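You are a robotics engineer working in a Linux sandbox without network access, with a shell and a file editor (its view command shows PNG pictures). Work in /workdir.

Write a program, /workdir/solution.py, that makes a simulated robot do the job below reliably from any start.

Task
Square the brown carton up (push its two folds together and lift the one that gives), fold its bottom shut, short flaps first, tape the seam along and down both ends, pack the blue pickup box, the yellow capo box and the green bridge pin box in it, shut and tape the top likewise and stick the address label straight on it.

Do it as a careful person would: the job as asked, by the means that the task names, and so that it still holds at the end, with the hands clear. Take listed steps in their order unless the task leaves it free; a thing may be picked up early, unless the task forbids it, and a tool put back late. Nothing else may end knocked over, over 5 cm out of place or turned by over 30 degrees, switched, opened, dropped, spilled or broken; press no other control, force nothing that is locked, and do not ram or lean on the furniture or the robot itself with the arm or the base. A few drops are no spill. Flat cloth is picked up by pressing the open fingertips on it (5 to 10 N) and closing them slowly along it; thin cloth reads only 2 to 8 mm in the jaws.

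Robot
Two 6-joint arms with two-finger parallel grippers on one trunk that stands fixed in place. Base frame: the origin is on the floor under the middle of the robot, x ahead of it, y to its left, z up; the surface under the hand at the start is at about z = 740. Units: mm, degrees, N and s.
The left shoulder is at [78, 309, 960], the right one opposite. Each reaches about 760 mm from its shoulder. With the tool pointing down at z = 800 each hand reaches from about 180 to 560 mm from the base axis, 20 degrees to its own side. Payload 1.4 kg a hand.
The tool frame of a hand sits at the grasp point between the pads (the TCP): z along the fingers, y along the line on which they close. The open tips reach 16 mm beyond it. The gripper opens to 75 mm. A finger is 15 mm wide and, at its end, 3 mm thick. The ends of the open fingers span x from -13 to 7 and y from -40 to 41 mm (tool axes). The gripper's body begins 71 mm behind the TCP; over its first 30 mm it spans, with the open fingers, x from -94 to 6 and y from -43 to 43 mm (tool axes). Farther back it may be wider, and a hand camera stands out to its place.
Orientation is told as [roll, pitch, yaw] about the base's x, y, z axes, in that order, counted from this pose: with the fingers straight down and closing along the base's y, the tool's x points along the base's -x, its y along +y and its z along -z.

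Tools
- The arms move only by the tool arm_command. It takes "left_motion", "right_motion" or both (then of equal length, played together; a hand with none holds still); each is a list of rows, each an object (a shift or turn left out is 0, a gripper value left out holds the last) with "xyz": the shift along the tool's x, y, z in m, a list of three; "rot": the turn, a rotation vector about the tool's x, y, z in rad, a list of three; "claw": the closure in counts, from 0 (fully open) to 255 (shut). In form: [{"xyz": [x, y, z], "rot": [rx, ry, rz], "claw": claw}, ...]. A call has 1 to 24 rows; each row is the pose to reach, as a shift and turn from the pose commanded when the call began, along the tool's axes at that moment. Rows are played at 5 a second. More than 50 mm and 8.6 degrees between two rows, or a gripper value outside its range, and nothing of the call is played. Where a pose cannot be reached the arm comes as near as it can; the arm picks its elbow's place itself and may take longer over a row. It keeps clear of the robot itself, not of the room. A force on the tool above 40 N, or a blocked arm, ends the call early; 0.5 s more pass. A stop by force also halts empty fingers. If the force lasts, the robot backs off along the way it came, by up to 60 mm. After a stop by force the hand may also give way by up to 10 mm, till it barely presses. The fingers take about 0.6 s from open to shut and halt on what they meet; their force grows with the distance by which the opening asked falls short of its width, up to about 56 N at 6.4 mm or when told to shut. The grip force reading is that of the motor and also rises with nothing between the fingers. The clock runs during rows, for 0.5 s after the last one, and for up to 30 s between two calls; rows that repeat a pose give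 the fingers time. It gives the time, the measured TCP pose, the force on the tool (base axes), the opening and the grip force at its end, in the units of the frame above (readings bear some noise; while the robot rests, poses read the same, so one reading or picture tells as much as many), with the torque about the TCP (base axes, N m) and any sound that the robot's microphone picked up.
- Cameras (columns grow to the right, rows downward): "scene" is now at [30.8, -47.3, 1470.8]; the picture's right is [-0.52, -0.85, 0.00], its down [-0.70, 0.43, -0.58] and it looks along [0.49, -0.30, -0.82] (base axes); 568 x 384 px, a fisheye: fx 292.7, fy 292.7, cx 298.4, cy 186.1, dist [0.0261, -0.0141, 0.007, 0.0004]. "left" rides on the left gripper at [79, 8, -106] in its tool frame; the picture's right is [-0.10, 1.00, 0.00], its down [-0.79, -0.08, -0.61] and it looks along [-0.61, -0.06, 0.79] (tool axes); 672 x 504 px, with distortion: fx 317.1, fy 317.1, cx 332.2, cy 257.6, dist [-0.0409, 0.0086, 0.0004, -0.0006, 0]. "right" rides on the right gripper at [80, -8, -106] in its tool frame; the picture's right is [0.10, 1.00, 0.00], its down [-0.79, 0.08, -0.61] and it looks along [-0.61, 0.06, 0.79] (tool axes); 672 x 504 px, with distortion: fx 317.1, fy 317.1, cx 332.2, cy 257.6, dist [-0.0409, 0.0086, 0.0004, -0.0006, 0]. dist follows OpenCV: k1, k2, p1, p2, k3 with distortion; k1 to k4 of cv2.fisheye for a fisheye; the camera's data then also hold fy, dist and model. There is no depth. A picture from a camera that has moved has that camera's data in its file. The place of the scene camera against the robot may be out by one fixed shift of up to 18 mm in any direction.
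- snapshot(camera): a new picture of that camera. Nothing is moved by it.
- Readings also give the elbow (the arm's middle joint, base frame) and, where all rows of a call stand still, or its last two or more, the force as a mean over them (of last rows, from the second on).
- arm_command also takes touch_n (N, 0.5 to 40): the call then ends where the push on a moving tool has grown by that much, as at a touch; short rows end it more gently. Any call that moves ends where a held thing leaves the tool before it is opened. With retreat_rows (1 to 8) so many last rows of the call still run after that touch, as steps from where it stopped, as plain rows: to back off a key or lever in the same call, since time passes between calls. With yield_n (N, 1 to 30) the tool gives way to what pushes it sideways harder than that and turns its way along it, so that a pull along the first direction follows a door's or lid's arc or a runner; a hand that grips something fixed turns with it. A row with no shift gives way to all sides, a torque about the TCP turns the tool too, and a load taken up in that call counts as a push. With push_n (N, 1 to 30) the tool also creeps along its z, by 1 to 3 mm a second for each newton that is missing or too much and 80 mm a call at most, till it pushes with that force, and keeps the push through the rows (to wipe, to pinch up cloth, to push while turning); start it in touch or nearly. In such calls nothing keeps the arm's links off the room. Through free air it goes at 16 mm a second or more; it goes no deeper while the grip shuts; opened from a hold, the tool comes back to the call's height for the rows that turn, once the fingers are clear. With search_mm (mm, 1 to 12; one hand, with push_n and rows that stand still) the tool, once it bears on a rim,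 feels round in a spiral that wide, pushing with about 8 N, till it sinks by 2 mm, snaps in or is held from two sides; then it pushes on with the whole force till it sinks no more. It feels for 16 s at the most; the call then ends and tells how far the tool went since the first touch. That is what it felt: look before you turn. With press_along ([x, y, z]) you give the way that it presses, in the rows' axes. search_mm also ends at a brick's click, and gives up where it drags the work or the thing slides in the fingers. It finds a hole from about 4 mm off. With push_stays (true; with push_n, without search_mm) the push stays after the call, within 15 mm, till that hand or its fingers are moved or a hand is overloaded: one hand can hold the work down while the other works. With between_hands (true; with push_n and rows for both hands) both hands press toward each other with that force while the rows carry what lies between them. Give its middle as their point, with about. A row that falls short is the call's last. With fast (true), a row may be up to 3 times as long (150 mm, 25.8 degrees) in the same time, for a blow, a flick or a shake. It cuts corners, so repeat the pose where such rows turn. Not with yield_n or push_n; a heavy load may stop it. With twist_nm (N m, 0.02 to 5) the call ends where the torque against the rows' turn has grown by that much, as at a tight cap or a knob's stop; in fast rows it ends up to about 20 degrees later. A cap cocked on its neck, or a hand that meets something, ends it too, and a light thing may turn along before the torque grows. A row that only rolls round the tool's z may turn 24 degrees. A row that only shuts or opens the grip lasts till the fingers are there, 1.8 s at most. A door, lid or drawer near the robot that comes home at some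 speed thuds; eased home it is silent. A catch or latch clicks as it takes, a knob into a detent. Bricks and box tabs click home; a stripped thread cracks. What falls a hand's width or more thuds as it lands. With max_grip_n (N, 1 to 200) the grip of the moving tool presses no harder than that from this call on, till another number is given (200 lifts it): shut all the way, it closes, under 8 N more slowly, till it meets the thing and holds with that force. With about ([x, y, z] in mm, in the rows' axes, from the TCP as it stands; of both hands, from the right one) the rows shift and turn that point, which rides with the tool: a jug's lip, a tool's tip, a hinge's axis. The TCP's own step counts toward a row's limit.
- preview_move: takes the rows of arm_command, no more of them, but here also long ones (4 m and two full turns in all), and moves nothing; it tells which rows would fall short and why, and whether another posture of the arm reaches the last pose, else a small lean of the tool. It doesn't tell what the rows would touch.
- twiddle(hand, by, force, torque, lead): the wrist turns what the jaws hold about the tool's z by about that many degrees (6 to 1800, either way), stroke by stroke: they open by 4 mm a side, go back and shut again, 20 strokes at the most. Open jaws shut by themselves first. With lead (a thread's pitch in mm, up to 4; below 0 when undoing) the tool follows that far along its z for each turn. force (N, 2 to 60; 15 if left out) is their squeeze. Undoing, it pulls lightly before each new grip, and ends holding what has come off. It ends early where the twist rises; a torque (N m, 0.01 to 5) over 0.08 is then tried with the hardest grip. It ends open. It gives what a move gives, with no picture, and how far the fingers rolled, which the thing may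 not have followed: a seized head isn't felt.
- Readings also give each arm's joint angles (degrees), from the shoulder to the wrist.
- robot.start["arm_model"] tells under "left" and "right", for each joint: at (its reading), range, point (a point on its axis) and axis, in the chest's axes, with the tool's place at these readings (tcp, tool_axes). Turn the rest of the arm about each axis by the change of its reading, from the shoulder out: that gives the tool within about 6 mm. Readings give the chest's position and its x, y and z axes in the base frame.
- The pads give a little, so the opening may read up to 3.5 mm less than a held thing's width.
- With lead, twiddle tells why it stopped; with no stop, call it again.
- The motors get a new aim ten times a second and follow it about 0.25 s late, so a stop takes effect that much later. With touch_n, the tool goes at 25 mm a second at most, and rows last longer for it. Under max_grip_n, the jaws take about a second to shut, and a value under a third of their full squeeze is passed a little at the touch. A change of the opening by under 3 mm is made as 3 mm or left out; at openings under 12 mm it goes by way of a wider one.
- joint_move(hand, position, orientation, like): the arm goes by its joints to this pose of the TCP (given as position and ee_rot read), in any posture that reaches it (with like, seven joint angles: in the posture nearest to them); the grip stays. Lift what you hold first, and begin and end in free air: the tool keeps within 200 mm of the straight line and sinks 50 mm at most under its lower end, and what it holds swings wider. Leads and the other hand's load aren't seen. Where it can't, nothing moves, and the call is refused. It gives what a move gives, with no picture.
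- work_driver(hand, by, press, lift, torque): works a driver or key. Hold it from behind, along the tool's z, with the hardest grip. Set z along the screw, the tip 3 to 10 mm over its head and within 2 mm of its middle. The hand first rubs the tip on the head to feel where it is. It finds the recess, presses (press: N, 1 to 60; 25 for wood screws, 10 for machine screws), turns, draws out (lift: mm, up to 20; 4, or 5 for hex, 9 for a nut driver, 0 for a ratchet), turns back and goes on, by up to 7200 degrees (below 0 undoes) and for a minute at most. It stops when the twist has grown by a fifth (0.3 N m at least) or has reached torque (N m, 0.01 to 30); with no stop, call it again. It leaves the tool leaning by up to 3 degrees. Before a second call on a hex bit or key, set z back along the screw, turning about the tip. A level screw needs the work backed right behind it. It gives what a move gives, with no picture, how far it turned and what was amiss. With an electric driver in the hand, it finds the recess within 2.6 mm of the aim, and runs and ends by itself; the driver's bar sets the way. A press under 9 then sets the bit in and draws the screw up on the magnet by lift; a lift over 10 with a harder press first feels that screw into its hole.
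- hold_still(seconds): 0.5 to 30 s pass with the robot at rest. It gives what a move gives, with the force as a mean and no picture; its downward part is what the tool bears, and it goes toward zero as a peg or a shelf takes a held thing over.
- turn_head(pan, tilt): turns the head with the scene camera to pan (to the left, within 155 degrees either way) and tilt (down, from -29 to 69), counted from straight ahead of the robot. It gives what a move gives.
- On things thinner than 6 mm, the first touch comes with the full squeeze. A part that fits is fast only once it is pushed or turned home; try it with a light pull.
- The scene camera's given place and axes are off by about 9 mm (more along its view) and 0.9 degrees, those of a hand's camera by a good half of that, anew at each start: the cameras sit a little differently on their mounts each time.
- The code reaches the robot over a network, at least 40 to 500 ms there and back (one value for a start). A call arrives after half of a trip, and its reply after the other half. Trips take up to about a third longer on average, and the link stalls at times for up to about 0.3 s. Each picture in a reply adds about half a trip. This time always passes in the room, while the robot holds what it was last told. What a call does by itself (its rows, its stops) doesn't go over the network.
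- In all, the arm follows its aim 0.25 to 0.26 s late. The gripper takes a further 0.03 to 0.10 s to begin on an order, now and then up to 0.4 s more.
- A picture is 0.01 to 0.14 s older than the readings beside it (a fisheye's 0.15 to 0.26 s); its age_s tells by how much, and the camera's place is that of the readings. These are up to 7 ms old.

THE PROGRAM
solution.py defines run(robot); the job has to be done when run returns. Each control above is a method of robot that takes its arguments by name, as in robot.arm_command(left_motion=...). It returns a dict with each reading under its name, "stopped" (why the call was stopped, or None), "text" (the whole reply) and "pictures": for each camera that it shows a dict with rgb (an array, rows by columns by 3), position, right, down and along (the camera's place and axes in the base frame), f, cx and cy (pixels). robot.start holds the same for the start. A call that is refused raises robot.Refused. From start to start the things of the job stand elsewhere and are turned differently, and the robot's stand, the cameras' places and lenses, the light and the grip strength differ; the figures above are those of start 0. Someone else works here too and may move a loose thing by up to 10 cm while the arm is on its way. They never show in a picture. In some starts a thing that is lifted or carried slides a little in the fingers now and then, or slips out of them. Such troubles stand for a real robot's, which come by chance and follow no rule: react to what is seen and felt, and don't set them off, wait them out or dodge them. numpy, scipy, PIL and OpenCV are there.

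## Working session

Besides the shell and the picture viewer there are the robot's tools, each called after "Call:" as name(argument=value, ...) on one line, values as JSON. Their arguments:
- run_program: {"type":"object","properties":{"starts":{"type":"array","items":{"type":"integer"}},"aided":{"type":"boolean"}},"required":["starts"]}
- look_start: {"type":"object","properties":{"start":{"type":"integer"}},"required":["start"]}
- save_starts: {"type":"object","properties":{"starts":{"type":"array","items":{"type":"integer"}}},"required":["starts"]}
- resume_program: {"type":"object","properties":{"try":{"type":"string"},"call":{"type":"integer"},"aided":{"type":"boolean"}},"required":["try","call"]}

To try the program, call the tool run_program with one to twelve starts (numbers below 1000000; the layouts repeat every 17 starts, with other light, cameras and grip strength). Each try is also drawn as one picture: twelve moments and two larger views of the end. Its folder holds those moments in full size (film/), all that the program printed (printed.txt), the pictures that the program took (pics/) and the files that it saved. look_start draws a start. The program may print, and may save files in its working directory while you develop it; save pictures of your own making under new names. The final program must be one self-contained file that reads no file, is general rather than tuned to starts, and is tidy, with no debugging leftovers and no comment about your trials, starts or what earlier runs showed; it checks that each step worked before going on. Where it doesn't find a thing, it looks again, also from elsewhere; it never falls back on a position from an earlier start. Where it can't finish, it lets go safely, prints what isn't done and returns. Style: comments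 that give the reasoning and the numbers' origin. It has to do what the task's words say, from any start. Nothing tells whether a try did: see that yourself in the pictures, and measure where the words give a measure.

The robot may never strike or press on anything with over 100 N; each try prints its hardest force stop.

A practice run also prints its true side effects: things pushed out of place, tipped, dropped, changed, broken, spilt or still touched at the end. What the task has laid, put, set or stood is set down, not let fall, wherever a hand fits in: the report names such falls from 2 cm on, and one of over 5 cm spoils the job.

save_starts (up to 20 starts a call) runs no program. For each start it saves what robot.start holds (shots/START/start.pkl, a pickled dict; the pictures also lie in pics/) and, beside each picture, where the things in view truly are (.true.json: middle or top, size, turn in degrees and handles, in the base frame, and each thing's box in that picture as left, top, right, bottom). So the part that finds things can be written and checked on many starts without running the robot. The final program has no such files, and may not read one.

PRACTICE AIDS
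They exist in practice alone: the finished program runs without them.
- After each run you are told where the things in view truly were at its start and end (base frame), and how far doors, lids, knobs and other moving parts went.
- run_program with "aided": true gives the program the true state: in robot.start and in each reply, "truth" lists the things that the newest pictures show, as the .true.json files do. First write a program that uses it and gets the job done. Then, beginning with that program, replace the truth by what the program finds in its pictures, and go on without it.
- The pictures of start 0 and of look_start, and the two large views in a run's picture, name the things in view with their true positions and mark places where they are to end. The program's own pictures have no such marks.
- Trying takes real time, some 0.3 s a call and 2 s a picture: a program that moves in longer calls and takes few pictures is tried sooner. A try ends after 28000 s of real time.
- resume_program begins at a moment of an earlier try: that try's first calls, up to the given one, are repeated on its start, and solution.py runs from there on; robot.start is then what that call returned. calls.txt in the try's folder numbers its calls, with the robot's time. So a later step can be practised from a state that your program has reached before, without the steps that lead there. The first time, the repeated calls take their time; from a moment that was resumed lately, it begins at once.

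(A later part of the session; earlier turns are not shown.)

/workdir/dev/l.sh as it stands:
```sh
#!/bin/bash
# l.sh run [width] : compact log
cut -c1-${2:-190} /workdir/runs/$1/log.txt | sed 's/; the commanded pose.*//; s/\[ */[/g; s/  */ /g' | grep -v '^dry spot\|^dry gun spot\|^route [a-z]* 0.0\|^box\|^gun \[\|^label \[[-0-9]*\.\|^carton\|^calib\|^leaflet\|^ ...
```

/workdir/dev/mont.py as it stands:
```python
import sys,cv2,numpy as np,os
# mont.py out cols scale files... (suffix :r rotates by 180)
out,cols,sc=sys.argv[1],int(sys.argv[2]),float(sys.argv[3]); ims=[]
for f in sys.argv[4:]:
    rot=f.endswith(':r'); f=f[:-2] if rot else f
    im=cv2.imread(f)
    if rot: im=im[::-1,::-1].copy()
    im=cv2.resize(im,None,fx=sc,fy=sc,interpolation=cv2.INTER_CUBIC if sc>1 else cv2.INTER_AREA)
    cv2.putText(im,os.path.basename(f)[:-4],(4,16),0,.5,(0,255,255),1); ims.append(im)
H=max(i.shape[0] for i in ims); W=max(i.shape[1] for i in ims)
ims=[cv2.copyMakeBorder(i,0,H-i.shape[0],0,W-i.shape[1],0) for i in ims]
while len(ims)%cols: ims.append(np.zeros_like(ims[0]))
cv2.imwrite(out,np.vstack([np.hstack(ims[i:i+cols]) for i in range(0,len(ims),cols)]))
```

```bash
cd /workdir && dev/l.sh 095_start3 170 | awk '/turn the carton from 270/{f=1} f' | head -24; awk '$1>=483 && $1<=495' runs/095_start3/trace.txt | cut -c1-200; echo; awk '/stick the label on #1/{f=1} f' runs/095_start8/log.txt | cut -c1-200 | head -50; head -12 runs/095_start8/log.txt | cut -c1-220
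```

```text
== 435 turn the carton from 270 degrees #1 (617 s)
 442 close [425 -213 867] y-59 r270 sq86 FB90 RB90 BB90 BT-3 LB90 | err [0 2 1] [0 0 0] sq-1 
 457 watch [424 -221 866] y-75 r270 sq91 FB90 RB90 BB90 BT-3 LB90 | err [0 2 73] [45 -174 0] sq4 
== 457 turn the carton from 270 degrees #2 (642 s)
 462 close [423 -223 868] y-76 r270 sq92 FB90 RB90 BB90 BT-3 LB90 | err [0 1 75] [44 -175 0] sq4 
 477 watch [417 -220 819] y-77 r180 sq91 FB90 FT-3 RB90 BB90 BT-3 LB90 | err [74 15 0] [-39 176 0] sq3 
== 477 turn the carton from 180 degrees #1 (663 s)
recheck 0.68 [-2.1 2.5 4. ]
 482 close [415 -217 823] y-77 r180 sq92 FB90 FT-3 RB90 RT-3 BB90 BT-3 LB90 | err [71 18 4] [-39 176 0] sq4 
491 STOP stopped in row 12 (right hand): the force on the tool passed its limit at 40 N (the readings are from after th
491 TROUBLE stopped in row 12 (right hand): the force on the tool passed its limit at 40 N (the readings are from after the stop)
 509 watch [402 -219 792] y-84 r90 sq88 FB90 RB90 BB90 LB90 | err [0 1 -1] [0 0 0] sq0 
== 509 pack the blue pickup box #1 (698 s)
dry left (0, 0, 0) [340. 0. 779.5]
514 TROUBLE the blue pickup box is not where it was
 530 watch [402 -219 792] y-84 r90 sq87 FB90 RB90 BB90 LB90 | err [1 1 -1] [0 0 0] sq0 
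== 530 pack the blue pickup box #2 (730 s)
dry left (0, 0, 180) [340. 0. 777.4]
 533 blue pickup box err [-1 0 -1]
seize blue pickup box 51.8 30.2
above [-1.8 0. -2.6]
down [-0. 1.1 2.4]
 553 watch [402 -219 792] y-84 r90 sq88 FB90 RB90 BB90 LB90 | err [1 1 0] [0 0 0] sq0 
== 553 pack the blue pickup box #3 (756 s)
483 l tip [339 -100 815] err [-2 3 -5] 1d want [0 0 0] F [0 0 1] w0 | r tip [397 -356 815] err [-2 2 -3] 1d want [0 0 0] F [0 -1 1] w0 |
484 l tip [339 -100 815] err [-2 3 -5] 1d want [0 0 0] F [0 0 1] w0 | r tip [397 -356 815] err [-2 2 -1] 1d want [0 0 0] F [0 -1 1] w0 |
485 l tip [339 -100 815] err [0 -1 1] 0d want [0 0 0] F [0 0 0] w0 | r tip [397 -356 815] err [0 -1 -1] 0d want [0 0 0] F [0 0 0] w0 |
486 l tip [339 -100 815] err [2 0 0] 0d want [0 0 0] F [0 0 1] w0 | r tip [397 -356 815] err [0 1 1] 0d want [0 0 0] F [0 0 1] w0 |
487 l tip [339 -100 815] err [-2 1 -1] 0d want [0 0 0] F [0 0 0] w0 | r tip [397 -356 815] err [1 -1 2] 0d want [0 0 0] F [0 1 -1] w0 |
488 l tip [339 -100 815] err [0 0 0] 0d want [0 0 0] F [0 0 0] w0 | r tip [397 -356 815] err [0 0 -1] 0d want [0 0 0] F [0 0 1] w0 |
489 l tip [343 -116 815] err [2 0 3] 1d want [0 0 0] F [0 -1 -1] w0 | r tip [394 -340 815] err [0 -1 -1] 0d want [0 0 0] F [0 0 0] w0 |
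490 l tip [393 -111 838] err [-20 -6 40] 1d want [0 0 0] F [0 -4 0] w0 | r tip [425 -338 838] err [-16 -3 30] 1d want [0 0 0] F [0 5 1] w0 |
491 l tip [393 -111 838] err [-2 3 0] 1d want [0 0 0] F [0 -1 0] w0 | r tip [425 -338 838] err [-1 -4 -4] 1d want [0 0 0] F [0 1 1] w0 |
492 l tip [392 -109 838] err [0 0 0] 0d want [0 0 0] F [0 0 0] w0 | r tip [424 -342 834] err [0 0 0] 0d want [0 0 0] F [0 0 0] w0 |
493 l tip [392 -109 838] err [0 2 -2] 1d want [0 0 0] F [0 -1 0] w20 |
494 l tip [382 -85 881] err [1 -3 -2] 0d want [0 0 0] F [0 1 0] w20 |
495 r tip [424 -342 834] err [1 -1 0] 0d want [0 0 0] F [0 0 0] w20 |

== 795 stick the label on #1 (1161 s)
choose take the label 0.87 [-12, 12, -1] 
choose press the label on 1.0 [25, -30, -135] 
route right 0.0 26 [13 13] 
route left 0.0 25 [13 13] 
label [537.2 286.9 -88.4   0. ] 0.61
801 TROUBLE the label is not where it was
route left 0.0 25 [13 13] 
route right 0.0 26 [13 13] 
route left 0.0 13 [13 13] 
route left 0.0 13 [13 13] 
route right 0.0 8 [13 13] 
route right 0.0 8 [13 13] 
carton 0.89 [ 395.8 -211.9  792.2] 90
gun [ 368.1 -633.8    7.     2.1] 0.82
label [ 514.2  290.7 -130.6   -0.1] 0.38
   817 watch [396 -212 792] y-62 r90 sq87 FB90 FT90 RB90 RT90 BB90 BT90 LB90 LT90 | err [0 1 0] [0 0 0] sq-0 
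== 817 stick the label on #2 (1185 s)
choose take the label 0.87 [-12, 12, -1] 
choose press the label on 1.0 [25, -30, -135] 
route right 0.0 26 [13 13] 
route left 0.0 25 [13 13] 
label [537.2 286.6 -88.5  -0.1] 0.57
823 TROUBLE the label is not where it was
route left 0.0 25 [13 13] 
route right 0.0 26 [13 13] 
route left 0.0 13 [13 13] 
route left 0.0 13 [13 13] 
route right 0.0 8 [13 13] 
route right 0.0 8 [13 13] 
carton 0.9 [ 395.5 -212.2  792.3] 90
gun [ 368.6 -634.1    7.1    2.4] 0.83
label [ 561.1  344.9 -135.7   -0. ] 0.38
   839 watch [395 -212 792] y-62 r90 sq87 FB90 FT90 RB90 RT90 BB90 BT90 LB90 LT90 | err [0 0 0] [0 0 0] sq-0 
== 839 stick the label on #3 (1206 s)
choose take the label 0.87 [-12, 12, -1] 
choose press the label on 1.0 [25, -30, -135] 
route right 0.0 26 [13 13] 
route left 0.0 25 [13 13] 
label [537.3 286.6 -87.9  -0. ] 0.61
850 TROUBLE the label is not where it was
route left 0.0 25 [13 13] 
route right 0.0 26 [13 13] 
route left 0.0 13 [13 13] 
route left 0.0 13 [13 13] 
route right 0.0 8 [13 13] 
route right 0.0 8 [13 13] 
carton 0.9 [ 396.  -212.2  791.9] 90
gun [ 367.3 -632.7    7.1    2.5] 0.83
label [ 562.6  344.8 -134.4    0. ] 0.42
calib [-0.26, 0.45, 0.46, 0.3, 0.28, -2.0, -8.25, 0.4, 6.23, 1.42, 0.4, 4.83, -0.02, 0.12, 0.12, -0.5, 0.73, 0.26, 1.61, -2.26, -2.1, -1.38, 1.28, 7.06, -4.5, -5.51, -1.85, -0.1, -0.29, -0.05, -0.74, -0.28, 13.35, -0.23,
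carton 0.98 [ 325.2 -312.4  751.9] 0
box blue pickup box (100, 52, 36) [264.   -1.4 149.1   4.1] 0.92
box yellow capo box (95, 48, 28) [426.6  63.9  36.1   2. ] 0.88
box green bridge pin box (70, 42, 26) [391.8 -52.7  -5.1   2.2] 0.95
gun [ 369.2 -631.5   -7.1    4.2] 0.77
label [556.3  29.6 -91.5   1.8] 0.99
carton 0.97 [ 325.3 -312.5  748.9] 0
box blue pickup box [100.  52.  36.] [264.   -1.4 149.    1.1] 0.92
box yellow capo box [95. 48. 28.] [426.6  63.8  36.2  -1. ] 0.88
box green bridge pin box [70. 42. 26.] [391.8 -52.7  -5.1  -0.8] 0.95
gun [ 368.6 -628.6   -6.8    2.4] 0.78
```

```bash
cd /workdir && cat src/h_pack.py
```

```text
# ------------------------------------------------------ packing and labelling

# Each box's place: how far behind the seam it is set down, and how high above the table. The hand gets
# into the carton only near its middle, and the short flaps need 6 cm at each end to be bent over. So
# the blue box is then shoved to the near wall, and the green one goes on the yellow one.
BERTHS = {"blue pickup box": (4, 7), "yellow capo box": (16, 7), "green bridge pin box": (16, 35)}


def taking(box, pitch, roll, flip, along=0):
    """The pose at which a hand holds a box across its width, by its upper 13 mm, so far toward the camera's side."""
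    return tip_at(box.at(-along * cosd(flip), z=box.half[2] - 13), box.R @ rot_z(flip) @ rpy(roll, pitch, 0))


def box_balls(box, tool):
    """Balls round a box, in the frame of the tool that holds it."""
    inner = np.array(list(itertools.product((-1, 0, 1), (-1, 1), (-1, 1)))) * (box.half - 8)
    return np.column_stack([(box.p + inner @ box.R.T - tool.p) @ tool.R, np.full(len(inner), 10)])


def shows_inside(views, carton, name):
    """Whether a box's colour shows on a patch of the carton's floor as large as half of its smallest side."""
    cells = np.stack(np.mgrid[-105:106:5, -25:-24, -70:71:5], -1).reshape(-1, 3) @ carton.R.T + carton.middle
    area = max(25 * (view.sees(cells, carton.blocks()) * sample(view.paint(name.split()[0]), view.pixels(cells))).sum() for view in views)
    DEV.note('inside', name, round(area))  #dev
    return area > np.prod(BOXES[name][1:]) / 2


class Packer(Taper):
    """The steps with the boxes and the label."""

    def pick(self, arm, name, how):
        def recheck(views):
            box = find_box(views, name, self.carton.blocks() + self.things([name]), self.boxes[name])
            if not box or np.linalg.norm(box.p - self.boxes[name].p) > 20 or abs(box.half - self.boxes[name].half).any():
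                raise Trouble(f"the {name} is not where it was")
            self.boxes[name] = box
            DEV.watched(self, name)  #dev

        self.approach(lambda: {arm: taking(self.boxes[name], *how).shifted(55 * Z)}, {arm: OPEN}, recheck)
        box = self.boxes[name]
        take = taking(box, *how)
        self.body.move({arm: take}, speed=60)
        self.seize(arm, name, 2 * box.half[1] - 6, 2 * box.half[1] + 4, max_grip_n=30)
        del self.boxes[name]
        arm.load, self.carried = box_balls(box, take), (name, box, take)
        self.body.move({arm: take.shifted(55 * Z)}, speed=80)

    def put(self, arm, pose, up):
        """Sets down the box in a hand that is at pose + up, and goes back there."""
        body, (name, box, take) = self.body, self.carried
        body.move({arm: pose.shifted(up * 14 / up[2])}, speed=70)
        DEV.note('above', arm.pose.p - arm.goal.p)  #dev
        if arm.pose.apart(arm.goal)[0] > 14:
            body.move({arm: pose.shifted(up)}, speed=70)
            raise Trouble(f"something is in the way of the {name}")
        body.settle(arm, within=2)
        body.move({arm: pose.shifted(-2 * Z)}, speed=25)
        DEV.note('down', arm.pose.p - arm.goal.p)  #dev
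        turned, arm.load = pose.R @ take.R.T, None
        self.boxes[name] = Block(pose.p + turned @ (box.p - take.p), rot_z(yaw_of(turned @ box.R)), 2 * box.half)
        body.grip({arm: 2 * box.half[1] + 7}, max_grip_n=200)
        body.move({arm: pose.shifted(up)}, speed=80)

    def relay(self, name):
        """Moves a box to where the right hand can take it from straight above."""
        box, spots = self.boxes[name], []
        around = self.around(without=[name])
        for x, y, yaw in itertools.product(range(250, 490, 30), range(-90, 151, 30), (0, 45, 90, 135)):
            spot = Block([x, y, box.p[2]], rot_z(yaw), 2 * box.half)
            if x > self.front + 55 and around.gaps(spot.p + np.linspace(-1, 1, 5)[:, None] * spot.R[:, 0] * spot.half[0])[1:].min() > 55:
                spots.append((np.hypot(x - 330, y) / 300, spot))
        spots = [(cost, spot) for cost, spot in sorted(spots, key=lambda s: s[0]) if max(
            ease(self.shape(self.right, OPEN), [(taking(spot, 8, 0, flip, 12).shifted(up * Z), around) for up in (0, 55)])
            for flip in (0, 180)) > 0.7][:24]
        options = []
        for arm in self.body.arms:
            shape = self.shape(arm, OPEN)
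            for how in itertools.product(range(-60, 61, 10), (0, 12, -12, 24, -24), (0, 180)):
                stations = [(taking(box, *how).shifted(up * Z), around) for up in (0, 55)]
                if ease(shape, stations, 0) > 0:
                    for (cost, spot), turned in itertools.product(spots, (0, 180)):
                        put = taking(spot, how[0], 0, how[2] + turned)
                        options.append((cost + abs(how[0]) / 100 + abs(how[1]) / 25, shape,
                                        [(put.shifted(up * Z), around) for up in (0, 55)] + stations, (arm, how, put)))
        arm, how, put = best_of(options, "fetch the " + name)
        DEV.note('dry', arm.name, how, put.p)  #dev
        self.pick(arm, name, how)
        self.travel({arm: put.shifted(55 * Z)})
        self.put(arm, put, 55 * Z)

    def contents(self):
        """The boxes in the carton."""
        carton = self.carton
        return {name: Block(carton.middle + carton.R @ box.p, carton.R @ box.R, 2 * box.half) for name, box in self.packed.items()}

    def behind_seam(self, box):
        """How far the middle of a box, and its farthest corner, lie behind the seam."""
        depths = (box.skin() - self.carton.middle) @ np.cross(self.carton.way, Z)
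        return depths.mean(), depths.max()

    def over_carton(self):
        """The right hand's pose for looking into the carton, with the camera toward its right end."""
        return tip_at(self.carton.middle + 150 * Z, leaning(np.cross(self.carton.way, Z), 3, -self.carton.way))

    def look_inside(self, name, near):
        """Finds a box in the carton, and counts it as packed if it is there."""
        self.travel({self.right: self.over_carton()}, {self.right: 0}, exact=False)
        views = self.glance(self.right)
        self.recheck_carton(views, False)
        carton, others = self.carton, [box for other, box in self.contents().items() if other != name]
        box = find_box(views, name, carton.blocks() + others, near, near.p[2] - near.half[2])
        self.packed.pop(name, None)
        if not box or (abs((box.p - carton.middle) @ carton.R) > [LONG / 2, TALL / 2, WIDE / 2]).any():
            box = near if shows_inside(views, carton, name) else None
        if box:
            self.packed[name] = Block((box.p - carton.middle) @ carton.R, carton.R.T @ box.R, 2 * box.half)
            self.boxes.pop(name, None)
        DEV.watched(self, name)  #dev

    def pack(self, name, choosy):
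        """Sets a box down in the carton, lengthwise and midway between its ends; or first fetches it.

        The hand is nearly as long and as wide as the carton. Leaning a little toward the robot, it keeps
        its wrist off the far flap.
        """
        arm, box, (lane, floor) = self.right, self.boxes.get(name), BERTHS[name]
        if not box or (abs((box.p - self.carton.middle) @ self.carton.R) < [LONG / 2, TALL, WIDE / 2]).all():
            # It has slipped from the hand, maybe into the carton.
            self.look_inside(name, box or Block(self.carton.middle - 30 * Z, axes(Z, self.carton.way), BOXES[name]))
            if name not in self.packed:
                raise Trouble(f"the {name} is not to be seen")
            return

        def berth(how, lean, sense, lane):
            """The hand's pose with the box in place, and the way up from there."""
            way, far, tilt = self.carton.way, np.cross(self.carton.way, Z), turn(-lean * self.carton.way)
            edge = self.carton.middle + (lane - box.half[1]) * far + (floor - FACE) * Z
            tilted = Block(edge + tilt @ (box.half[1] * far + box.half[2] * Z), tilt @ axes(Z, sense * way), 2 * box.half)
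            return taking(tilted, *how), (TALL + FLAP + 25 - floor) * Z + (1.4 * lean - lane) * far

        shape, around, options = self.shape(arm, 2 * box.half[1] + 7), self.around(without=[name]), []
        inside = Obstacles([*self.carton.blocks(), *self.contents().values()])
        for pitch, flip, lean, along, sense, aside in itertools.product((8, 0), (0, 180), (3, 7, 11), (0, 3, -3), (1, -1), (0, 4)):
            way = ((pitch, 0, flip, 2 * pitch - 4 + along), lean, sense, lane + aside)
            put, up = berth(*way)
            options.append((lean / 100 + abs(along) / 50 + aside / 50, shape, [(taking(box, *way[0]).shifted(h * Z), around) for h in (0, 55)] +
                            [(put.shifted(t * up), inside) for t in (0, 1, 0.3, 0.6)], way))
        try:
            way = best_of(options, "pack the " + name, -0.25 if choosy else -1.2)
        except Unreachable:
            return self.relay(name)
        self.pick(arm, name, way[0])
        self.approach(lambda: {arm: Pose.shifted(*berth(*way))}, None)
        self.put(arm, *berth(*way))
        self.look_inside(name, self.boxes[name])

    def shove(self, name):
        """Pushes a box in the carton against its near wall, and 4 mm on, for the arm's give."""
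        body, arm, way = self.body, self.right, self.carton.way
        self.look_inside(name, self.contents()[name])
        if name not in self.packed:
            return
        box, far = self.contents()[name], np.cross(way, Z)
        middle, back = self.behind_seam(box)
        behind, end = min(back + 17, 52), 2 * box.half[1] - WIDE / 2 + 4

        def tips(w, up):
            lean = np.interp(w, (-10, 47), (3, 15))     # so the hand's body keeps to the middle
            return tip_at(self.carton.middle + w * far + 4 * way + (box.p[2] + box.half[2] + up - self.carton.middle[2]) * Z, leaning(far, lean, -way))

        body.move({arm: [Pose(tips(0.45 * behind, 110).p, tips(0.45 * behind, 0).R), tips(behind, 15), tips(behind, -12)]}, speed=60)
        body.move({arm: [tips((behind + end) / 2, -12).pushing(-0.4 * far), tips(end, -12).pushing(-0.7 * far)]}, speed=40)
        body.settle(arm, within=3)
        body.move({arm: [tips(end + 8, 10), tips(0, 160)]}, speed=80)
        self.look_inside(name, Block(box.p + (box.half[1] - WIDE / 2 + 2 - middle) * far, box.R, 2 * box.half))

    # ---------------------------------------------------------------- the label

    def stick_label(self):
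        """Pulls the label off its feeder by the free end, and lays it along the seam, where the right hand presses it on."""
        body, left, right = self.body, self.left, self.right
        if not self.label:
            raise Trouble("the label is not to be seen")

        def pinch(spot, along, heading, dip, flip):
            """The left hand's pose on a label that runs along this way from the spot."""
            across = unit(np.cross(along, Z))
            R = np.column_stack([across, along, np.cross(across, along)]) @ rot_z(heading)
            return tip_at(spot, axes(cosd(dip) * R[:, 1] - sind(dip) * R[:, 2], flip * R[:, 0]))

        def grasp(depth, up, *how):
            return pinch(self.label.at(y=depth - self.label.half[1], z=up), self.label.R[:, 1], *how)

        def lay(s, up, tilt, *how):
            way = self.carton.way
            return pinch(self.carton.middle + s * way + (FACE + up) * Z, -cosd(tilt) * way - sind(tilt) * Z, *how)

        def dab(s, up, force, lean, heading, spin):
            way = self.carton.way
            spot = self.carton.middle + s * way + (FACE + up) * Z
            return touching(spot, -Z, leaning(rot_z(heading) @ way, lean, -way) @ rot_z(spin)).pushing(-force * Z, spot)

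        def press(s):
            body.move({right: [Pose(right.goal.p + 14 * Z * right.goal.force.any(), right.goal.R), dab(s, 14, 0, *how)]}, speed=60)
            body.move({right: [dab(s, 0, 0, *how), dab(s, 0, 6, *how)]}, speed=20)

        def recheck(views):
            label = find_label(views, self.carton.blocks(), self.label)
            if not label or np.linalg.norm(label.p - self.label.p) > 20:
                raise Trouble("the label is not where it was")
            self.label = label
            DEV.watched(self, 'label')  #dev

        shape, around, options = self.shape(left, 26), self.around(), []
        for hold in itertools.product((0, 12, -12, 24, -24, 36, -36), (12, 20, 28), (1, -1)):
            options.append((abs(hold[0]) / 60 + hold[1] / 50, shape, [(grasp(*step, *hold), around) for step in ((14, 0), (-30, 0), (-75, 30))] +
                            [(lay(43, up, tilt, *hold), Obstacles([])) for up, tilt in ((10, 15), (110, -2))], hold))
        hold = best_of(options, "take the label")
        shape, around = self.shape(right, 0), self.around(other=(self.shape(left, 26), lay(43, 12, 15, *hold), lay(43, 110, -2, *hold)))
        how = best_of([(abs(how[0] - 25) / 100 + abs(how[1]) / 200, shape,
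                        [(dab(*step, *how), around) for step in ((-120, 70, 0), (-40, 0, 6), (0, 0, 6))], how)
                       for how in itertools.product((15, 25, 35, 45), range(-90, 31, 30), range(-180, 180, 45))], "press the label on")
        self.travel({right: dab(-120, 70, 0, *how)}, {right: 0})
        self.approach(lambda: {left: grasp(-30, 0, *hold)}, {left: 26}, recheck)
        body.move({left: grasp(14, 0, *hold)}, speed=40)
        body.settle(left)
        body.grip({left: 0})
        body.move({left: [grasp(depth, up, *hold) for depth, up in ((0, 4), (-30, 12), (-75, 30))]}, speed=30)
        # The label droops by 28 degrees; the hand dips with it as it sinks, so that the free end touches first.
        left.load = np.array([[0, 0, TIP + 50, 30], [0, 0, TIP + 90, 45.0]])
        self.approach(lambda: {left: lay(43, 110, -2, *hold)}, None, lambda views: self.recheck_carton(views, False))
        self.label = left.load = None
        DEV.in_hand(self, 'label')  #dev
        for up, tilt in ((70, 3), (45, 8), (25, 12), (13, 15)):
            body.move({left: lay(43, up, tilt, *hold)}, speed=25)
            body.settle(left)
        body.move({right: dab(-40, 40, 0, *how)}, speed=60)
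        press(-40)
        press(-12)
        body.grip({left: 12})
        body.move({left: [lay(80, 16, 15, *hold), lay(130, 60, 15, *hold)]}, speed=25)
        self.travel({left: lookout(left)}, exact=False)
        for s in (10, 30, 48):
            press(s)
        body.move({right: [Pose(right.goal.p, right.goal.R), dab(30, 70, 0, *how)]}, speed=60)
        self.labelled = True
```

```bash
cd /workdir && grep -n "^label\|^==" runs/095_start8/log.txt | cut -c1-80 | awk '/label \[/{ if ($0 !~ /55[4-8]\./) print; next} {last=$0; print}' | head -60; cat dev/off.py | head -60; python3 dev/mont.py tmp/m.png 3 0.75 runs/095_start3/v0441s.jpg runs/095_start3/v0455s.jpg runs/095_start3/v0456l.jpg runs/095_start3/v0457r.jpg runs/095_start3/v0475s.jpg runs/095_start3/v0477r.jpg 2>&1 | tail -1; ls runs/095_start3/v04[4-7]*
```

```text
29:== 48 move the gun for the bottom #1 (188 s)
46:== 66 square the carton up #1 (203 s)
74:== 100 stand the carton up #1 (240 s)
102:== 122 stand the carton up #2 (273 s)
120:label [ 568.7  -97.6 -134.8    0.8] 0.29
125:== 142 fold the right bottom flap #1 (306 s)
152:label [ 575.5 -103.4 -134.5   -0.3] 0.32
157:== 171 fold the left bottom flap #1 (354 s)
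183:label [504.8 316.5 -50.   -0.6] 0.39
188:== 207 crease the left bottom flap #1 (406 s)
200:label [ 550.1 -127.1 -136.4   -0.3] 0.18
205:== 224 crease the right bottom flap #1 (421 s)
220:label [ 547.7 -132.8 -138.7   -0.4] 0.25
226:== 245 fold the back bottom flap #1 (441 s)
239:label [ 538.7 -117.1 -137.8   -0.5] 0.23
245:== 263 fold the front bottom flap #1 (461 s)
259:label [ 519.7 -156.9 -124.1   -0.2] 0.33
265:== 280 tape the bottom #1 (485 s)
310:label [ 522.  -161.1 -124.2    0.2] 0.36
326:label [ 517.4 -158.  -123.8   -0.4] 0.32
328:== 370 turn the carton from 270 degrees #1 (612 s)
356:== 392 turn the carton from 270 degrees #2 (642 s)
382:label [478.6 310.6 -32.3  -1. ] 0.33
384:== 414 turn the carton from 180 degrees #1 (670 s)
402:label [479.1 313.1 -31.8  -0.9] 0.32
404:== 434 pack the blue pickup box #1 (700 s)
428:label [475.2 305.9 -31.4  -1.4] 0.31
430:== 468 make room #1 (742 s)
449:label [478.4 309.9 -32.   -0.6] 0.33
451:== 481 pack the yellow capo box #1 (762 s)
467:label [474.  303.9 -31.8  -0.7] 0.35
469:== 506 pack the yellow capo box #2 (790 s)
491:label [477.8 311.9 -31.7  -1.2] 0.35
493:== 542 pack the green bridge pin box #1 (830 s)
512:label [477.7 308.6 -31.8  -1. ] 0.37
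517:== 573 fold the right top flap #1 (865 s)
543:== 610 fold the left top flap #1 (916 s)
565:label [510.9 326.7 -51.7  -0.5] 0.41
570:== 637 crease the left top flap #1 (957 s)
584:== 652 crease the right top flap #1 (973 s)
599:== 667 fold the front top flap #1 (989 s)
609:label [572.1  27.8 -90.1   3.3] 0.18
615:== 684 fold the back top flap #1 (1010 s)
626:label [ 519.6 -156.4 -122.9   -0.2] 0.3
632:== 707 tape the top #1 (1036 s)
669:label [ 515.9 -157.7 -123.6   -0.8] 0.23
679:label [ 517.2 -159.1 -124.1   -0.3] 0.22
681:== 795 stick the label on #1 (1161 s)
686:label [537.2 286.9 -88.4   0. ] 0.61
696:label [ 514.2  290.7 -130.6   -0.1] 0.38
698:== 817 stick the label on #2 (1185 s)
703:label [537.2 286.6 -88.5  -0.1] 0.57
713:label [ 561.1  344.9 -135.7   -0. ] 0.38
715:== 839 stick the label on #3 (1206 s)
720:label [537.3 286.6 -87.9  -0. ] 0.61
730:label [ 562.6  344.8 -134.4    0. ] 0.42
732:== 866 stick the label on #4 (1229 s)
737:label [537.2 286.5 -88.2  -0.1] 0.61
747:label [ 562.1  344.8 -134.7   -0.1] 0.39
750:label [-320 -37 -173] yaw 96.6612888688674 6 [76.0, 114.0, 0.0]
# offline helper: from off import *  (library + loaders of saved pictures)
import glob,sys
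exec(''.join(open(f).read() for f in sorted(glob.glob('/workdir/src/*.py')))+open('/workdir/dev/devlib.py').read())
class Fake:
    def __init__(s,reply): s.start=dict(reply,text='')
def recs(run): return [pickle.load(open(f,'rb')) for f in sorted(glob.glob(f'/workdir/runs/{run}/p[0-9]*.pkl'))]
def view_of(d,b=None,cal=False):
    b=b or Body(Fake(d['reply'])); b.take(dict(d['reply'],text=''))
    if cal:
        for a,c in zip(b.arms,d['cal'][0]): a.offset,a.shift,a.camera=c
        b.head=d['cal'][1]
    p=dict(d['pic']); p['rgb']=cv2.imdecode(p['rgb'],1); return View(p,b,d['cam'])
def shot(run,*ns):
    """job (as it was at the first of these snapshots) and views; sets the truth"""
    views=[]; job=None; DEV.truth={}
    for n in ns:
        d=pickle.load(open(glob.glob(f'/workdir/runs/{run}/q{n:04d}.pkl')[0],'rb')); st=loads(d['state']); job=job or st['job']; DEV.gauge=st['gauge']; DEV.seen=st['seen']; DEV.n=n
        DEV.eat(d); p=dict(d['pic']); p['rgb']=cv2.imdecode(p['rgb'],1); views.append(View(p,st['job'].body,d['cam']))
    return job,views
class Dry:
    """a robot that goes exactly where it is told"""
    class Refused(Exception): pass
    def __init__(s,reply):
        s.start=s.r=dict(reply,stopped=None,text='',pictures={}); s.rows=0
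        s.pose={h:Pose(reply[h+'_position'],rpy(*reply[h+'_ee_rot'])) for h in('left','right')}
    def arm_command(s,**k):
        s.r=dict(s.r)
        for h in s.pose:
            if h+'_motion' in k:
                m=k[h+'_motion'][-1]; n=len(k[h+'_motion'])
                if 'claw' in m: s.r[h+'_grip_width']=75*(1-m['claw']/255)
        s.rows+=n; return s.r
def survey(n): return f'030_start{n}' if n in (0,1,2,3,4,5,10,11) else f'064_start{n}'
def layout(n): return pickle.load(open(f'/workdir/runs/{survey(n)}/truth.pkl','rb'))
_cal={}
def surveyed(n):
    """body and calibrated survey views of layout n"""
    if not _cal: [_cal.update(pickle.load(open(f'/workdir/tmp/cal{k}.pkl','rb'))) for k in (0,1)]
    rs=recs(survey(n)); b=Body(Fake(rs[0]['reply'])); views=[view_of(dict(d,cal=_cal[n]['cal']),b,True) for d in rs]
    for v,(p,R) in zip(views,_cal[n]['poses']): v.p,v.R=p,R
    return b,views,_cal[n]['spots']
def make_dry(job):
    """turns a job into one with an ideal robot and ideal sight"""
    job.body.robot=Dry(job.body.reply); job.body.adrift=False
    def moved(b,paths):
        for a in b.arms: a.q=a.joints_for(a.goal)
    def watch(thoroughly=False):
        job.travel({a:lookout(a) for a in job.body.arms},exact=False); job.expected=None; return []
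    def seize(arm,what,least,most,**o): job.body.grip({arm:(least+most)/2})
    def approach(poses,widths,recheck=None): job.travel(poses(),widths,exact=False)
    def look_inside(name,near):
        job.travel({job.right:job.over_carton()},{job.right:0},exact=False); c=job.carton; job.boxes.pop(name,None); job.packed[name]=Block((near.p-c.middle)@c.R,c.R.T@near.R,2*near.half)
    job.packed=dict(job.packed); job.look_inside=look_inside
    DEV.moved=moved; job.watch=watch; job.seize=seize; job.approach=approach; job.glance=lambda *a:[]; job.body.look=lambda c:None; job.body.settle=lambda *a,**k:None
    DEV.in_hand=DEV.watched=DEV.rolled=lambda *a:None; DEV.pack=lambda j:None
    globals().update(tape_shown=lambda *a:[1],shows_inside=lambda *a:True)
    return job

runs/095_start3/v0440s.jpg
runs/095_start3/v0441l.jpg
runs/095_start3/v0442r.jpg
runs/095_start3/v0455s.jpg
runs/095_start3/v0456l.jpg
runs/095_start3/v0457r.jpg
runs/095_start3/v0460s.jpg
runs/095_start3/v0461l.jpg
runs/095_start3/v0462r.jpg
runs/095_start3/v0475s.jpg
runs/095_start3/v0476l.jpg
runs/095_start3/v0477r.jpg
```

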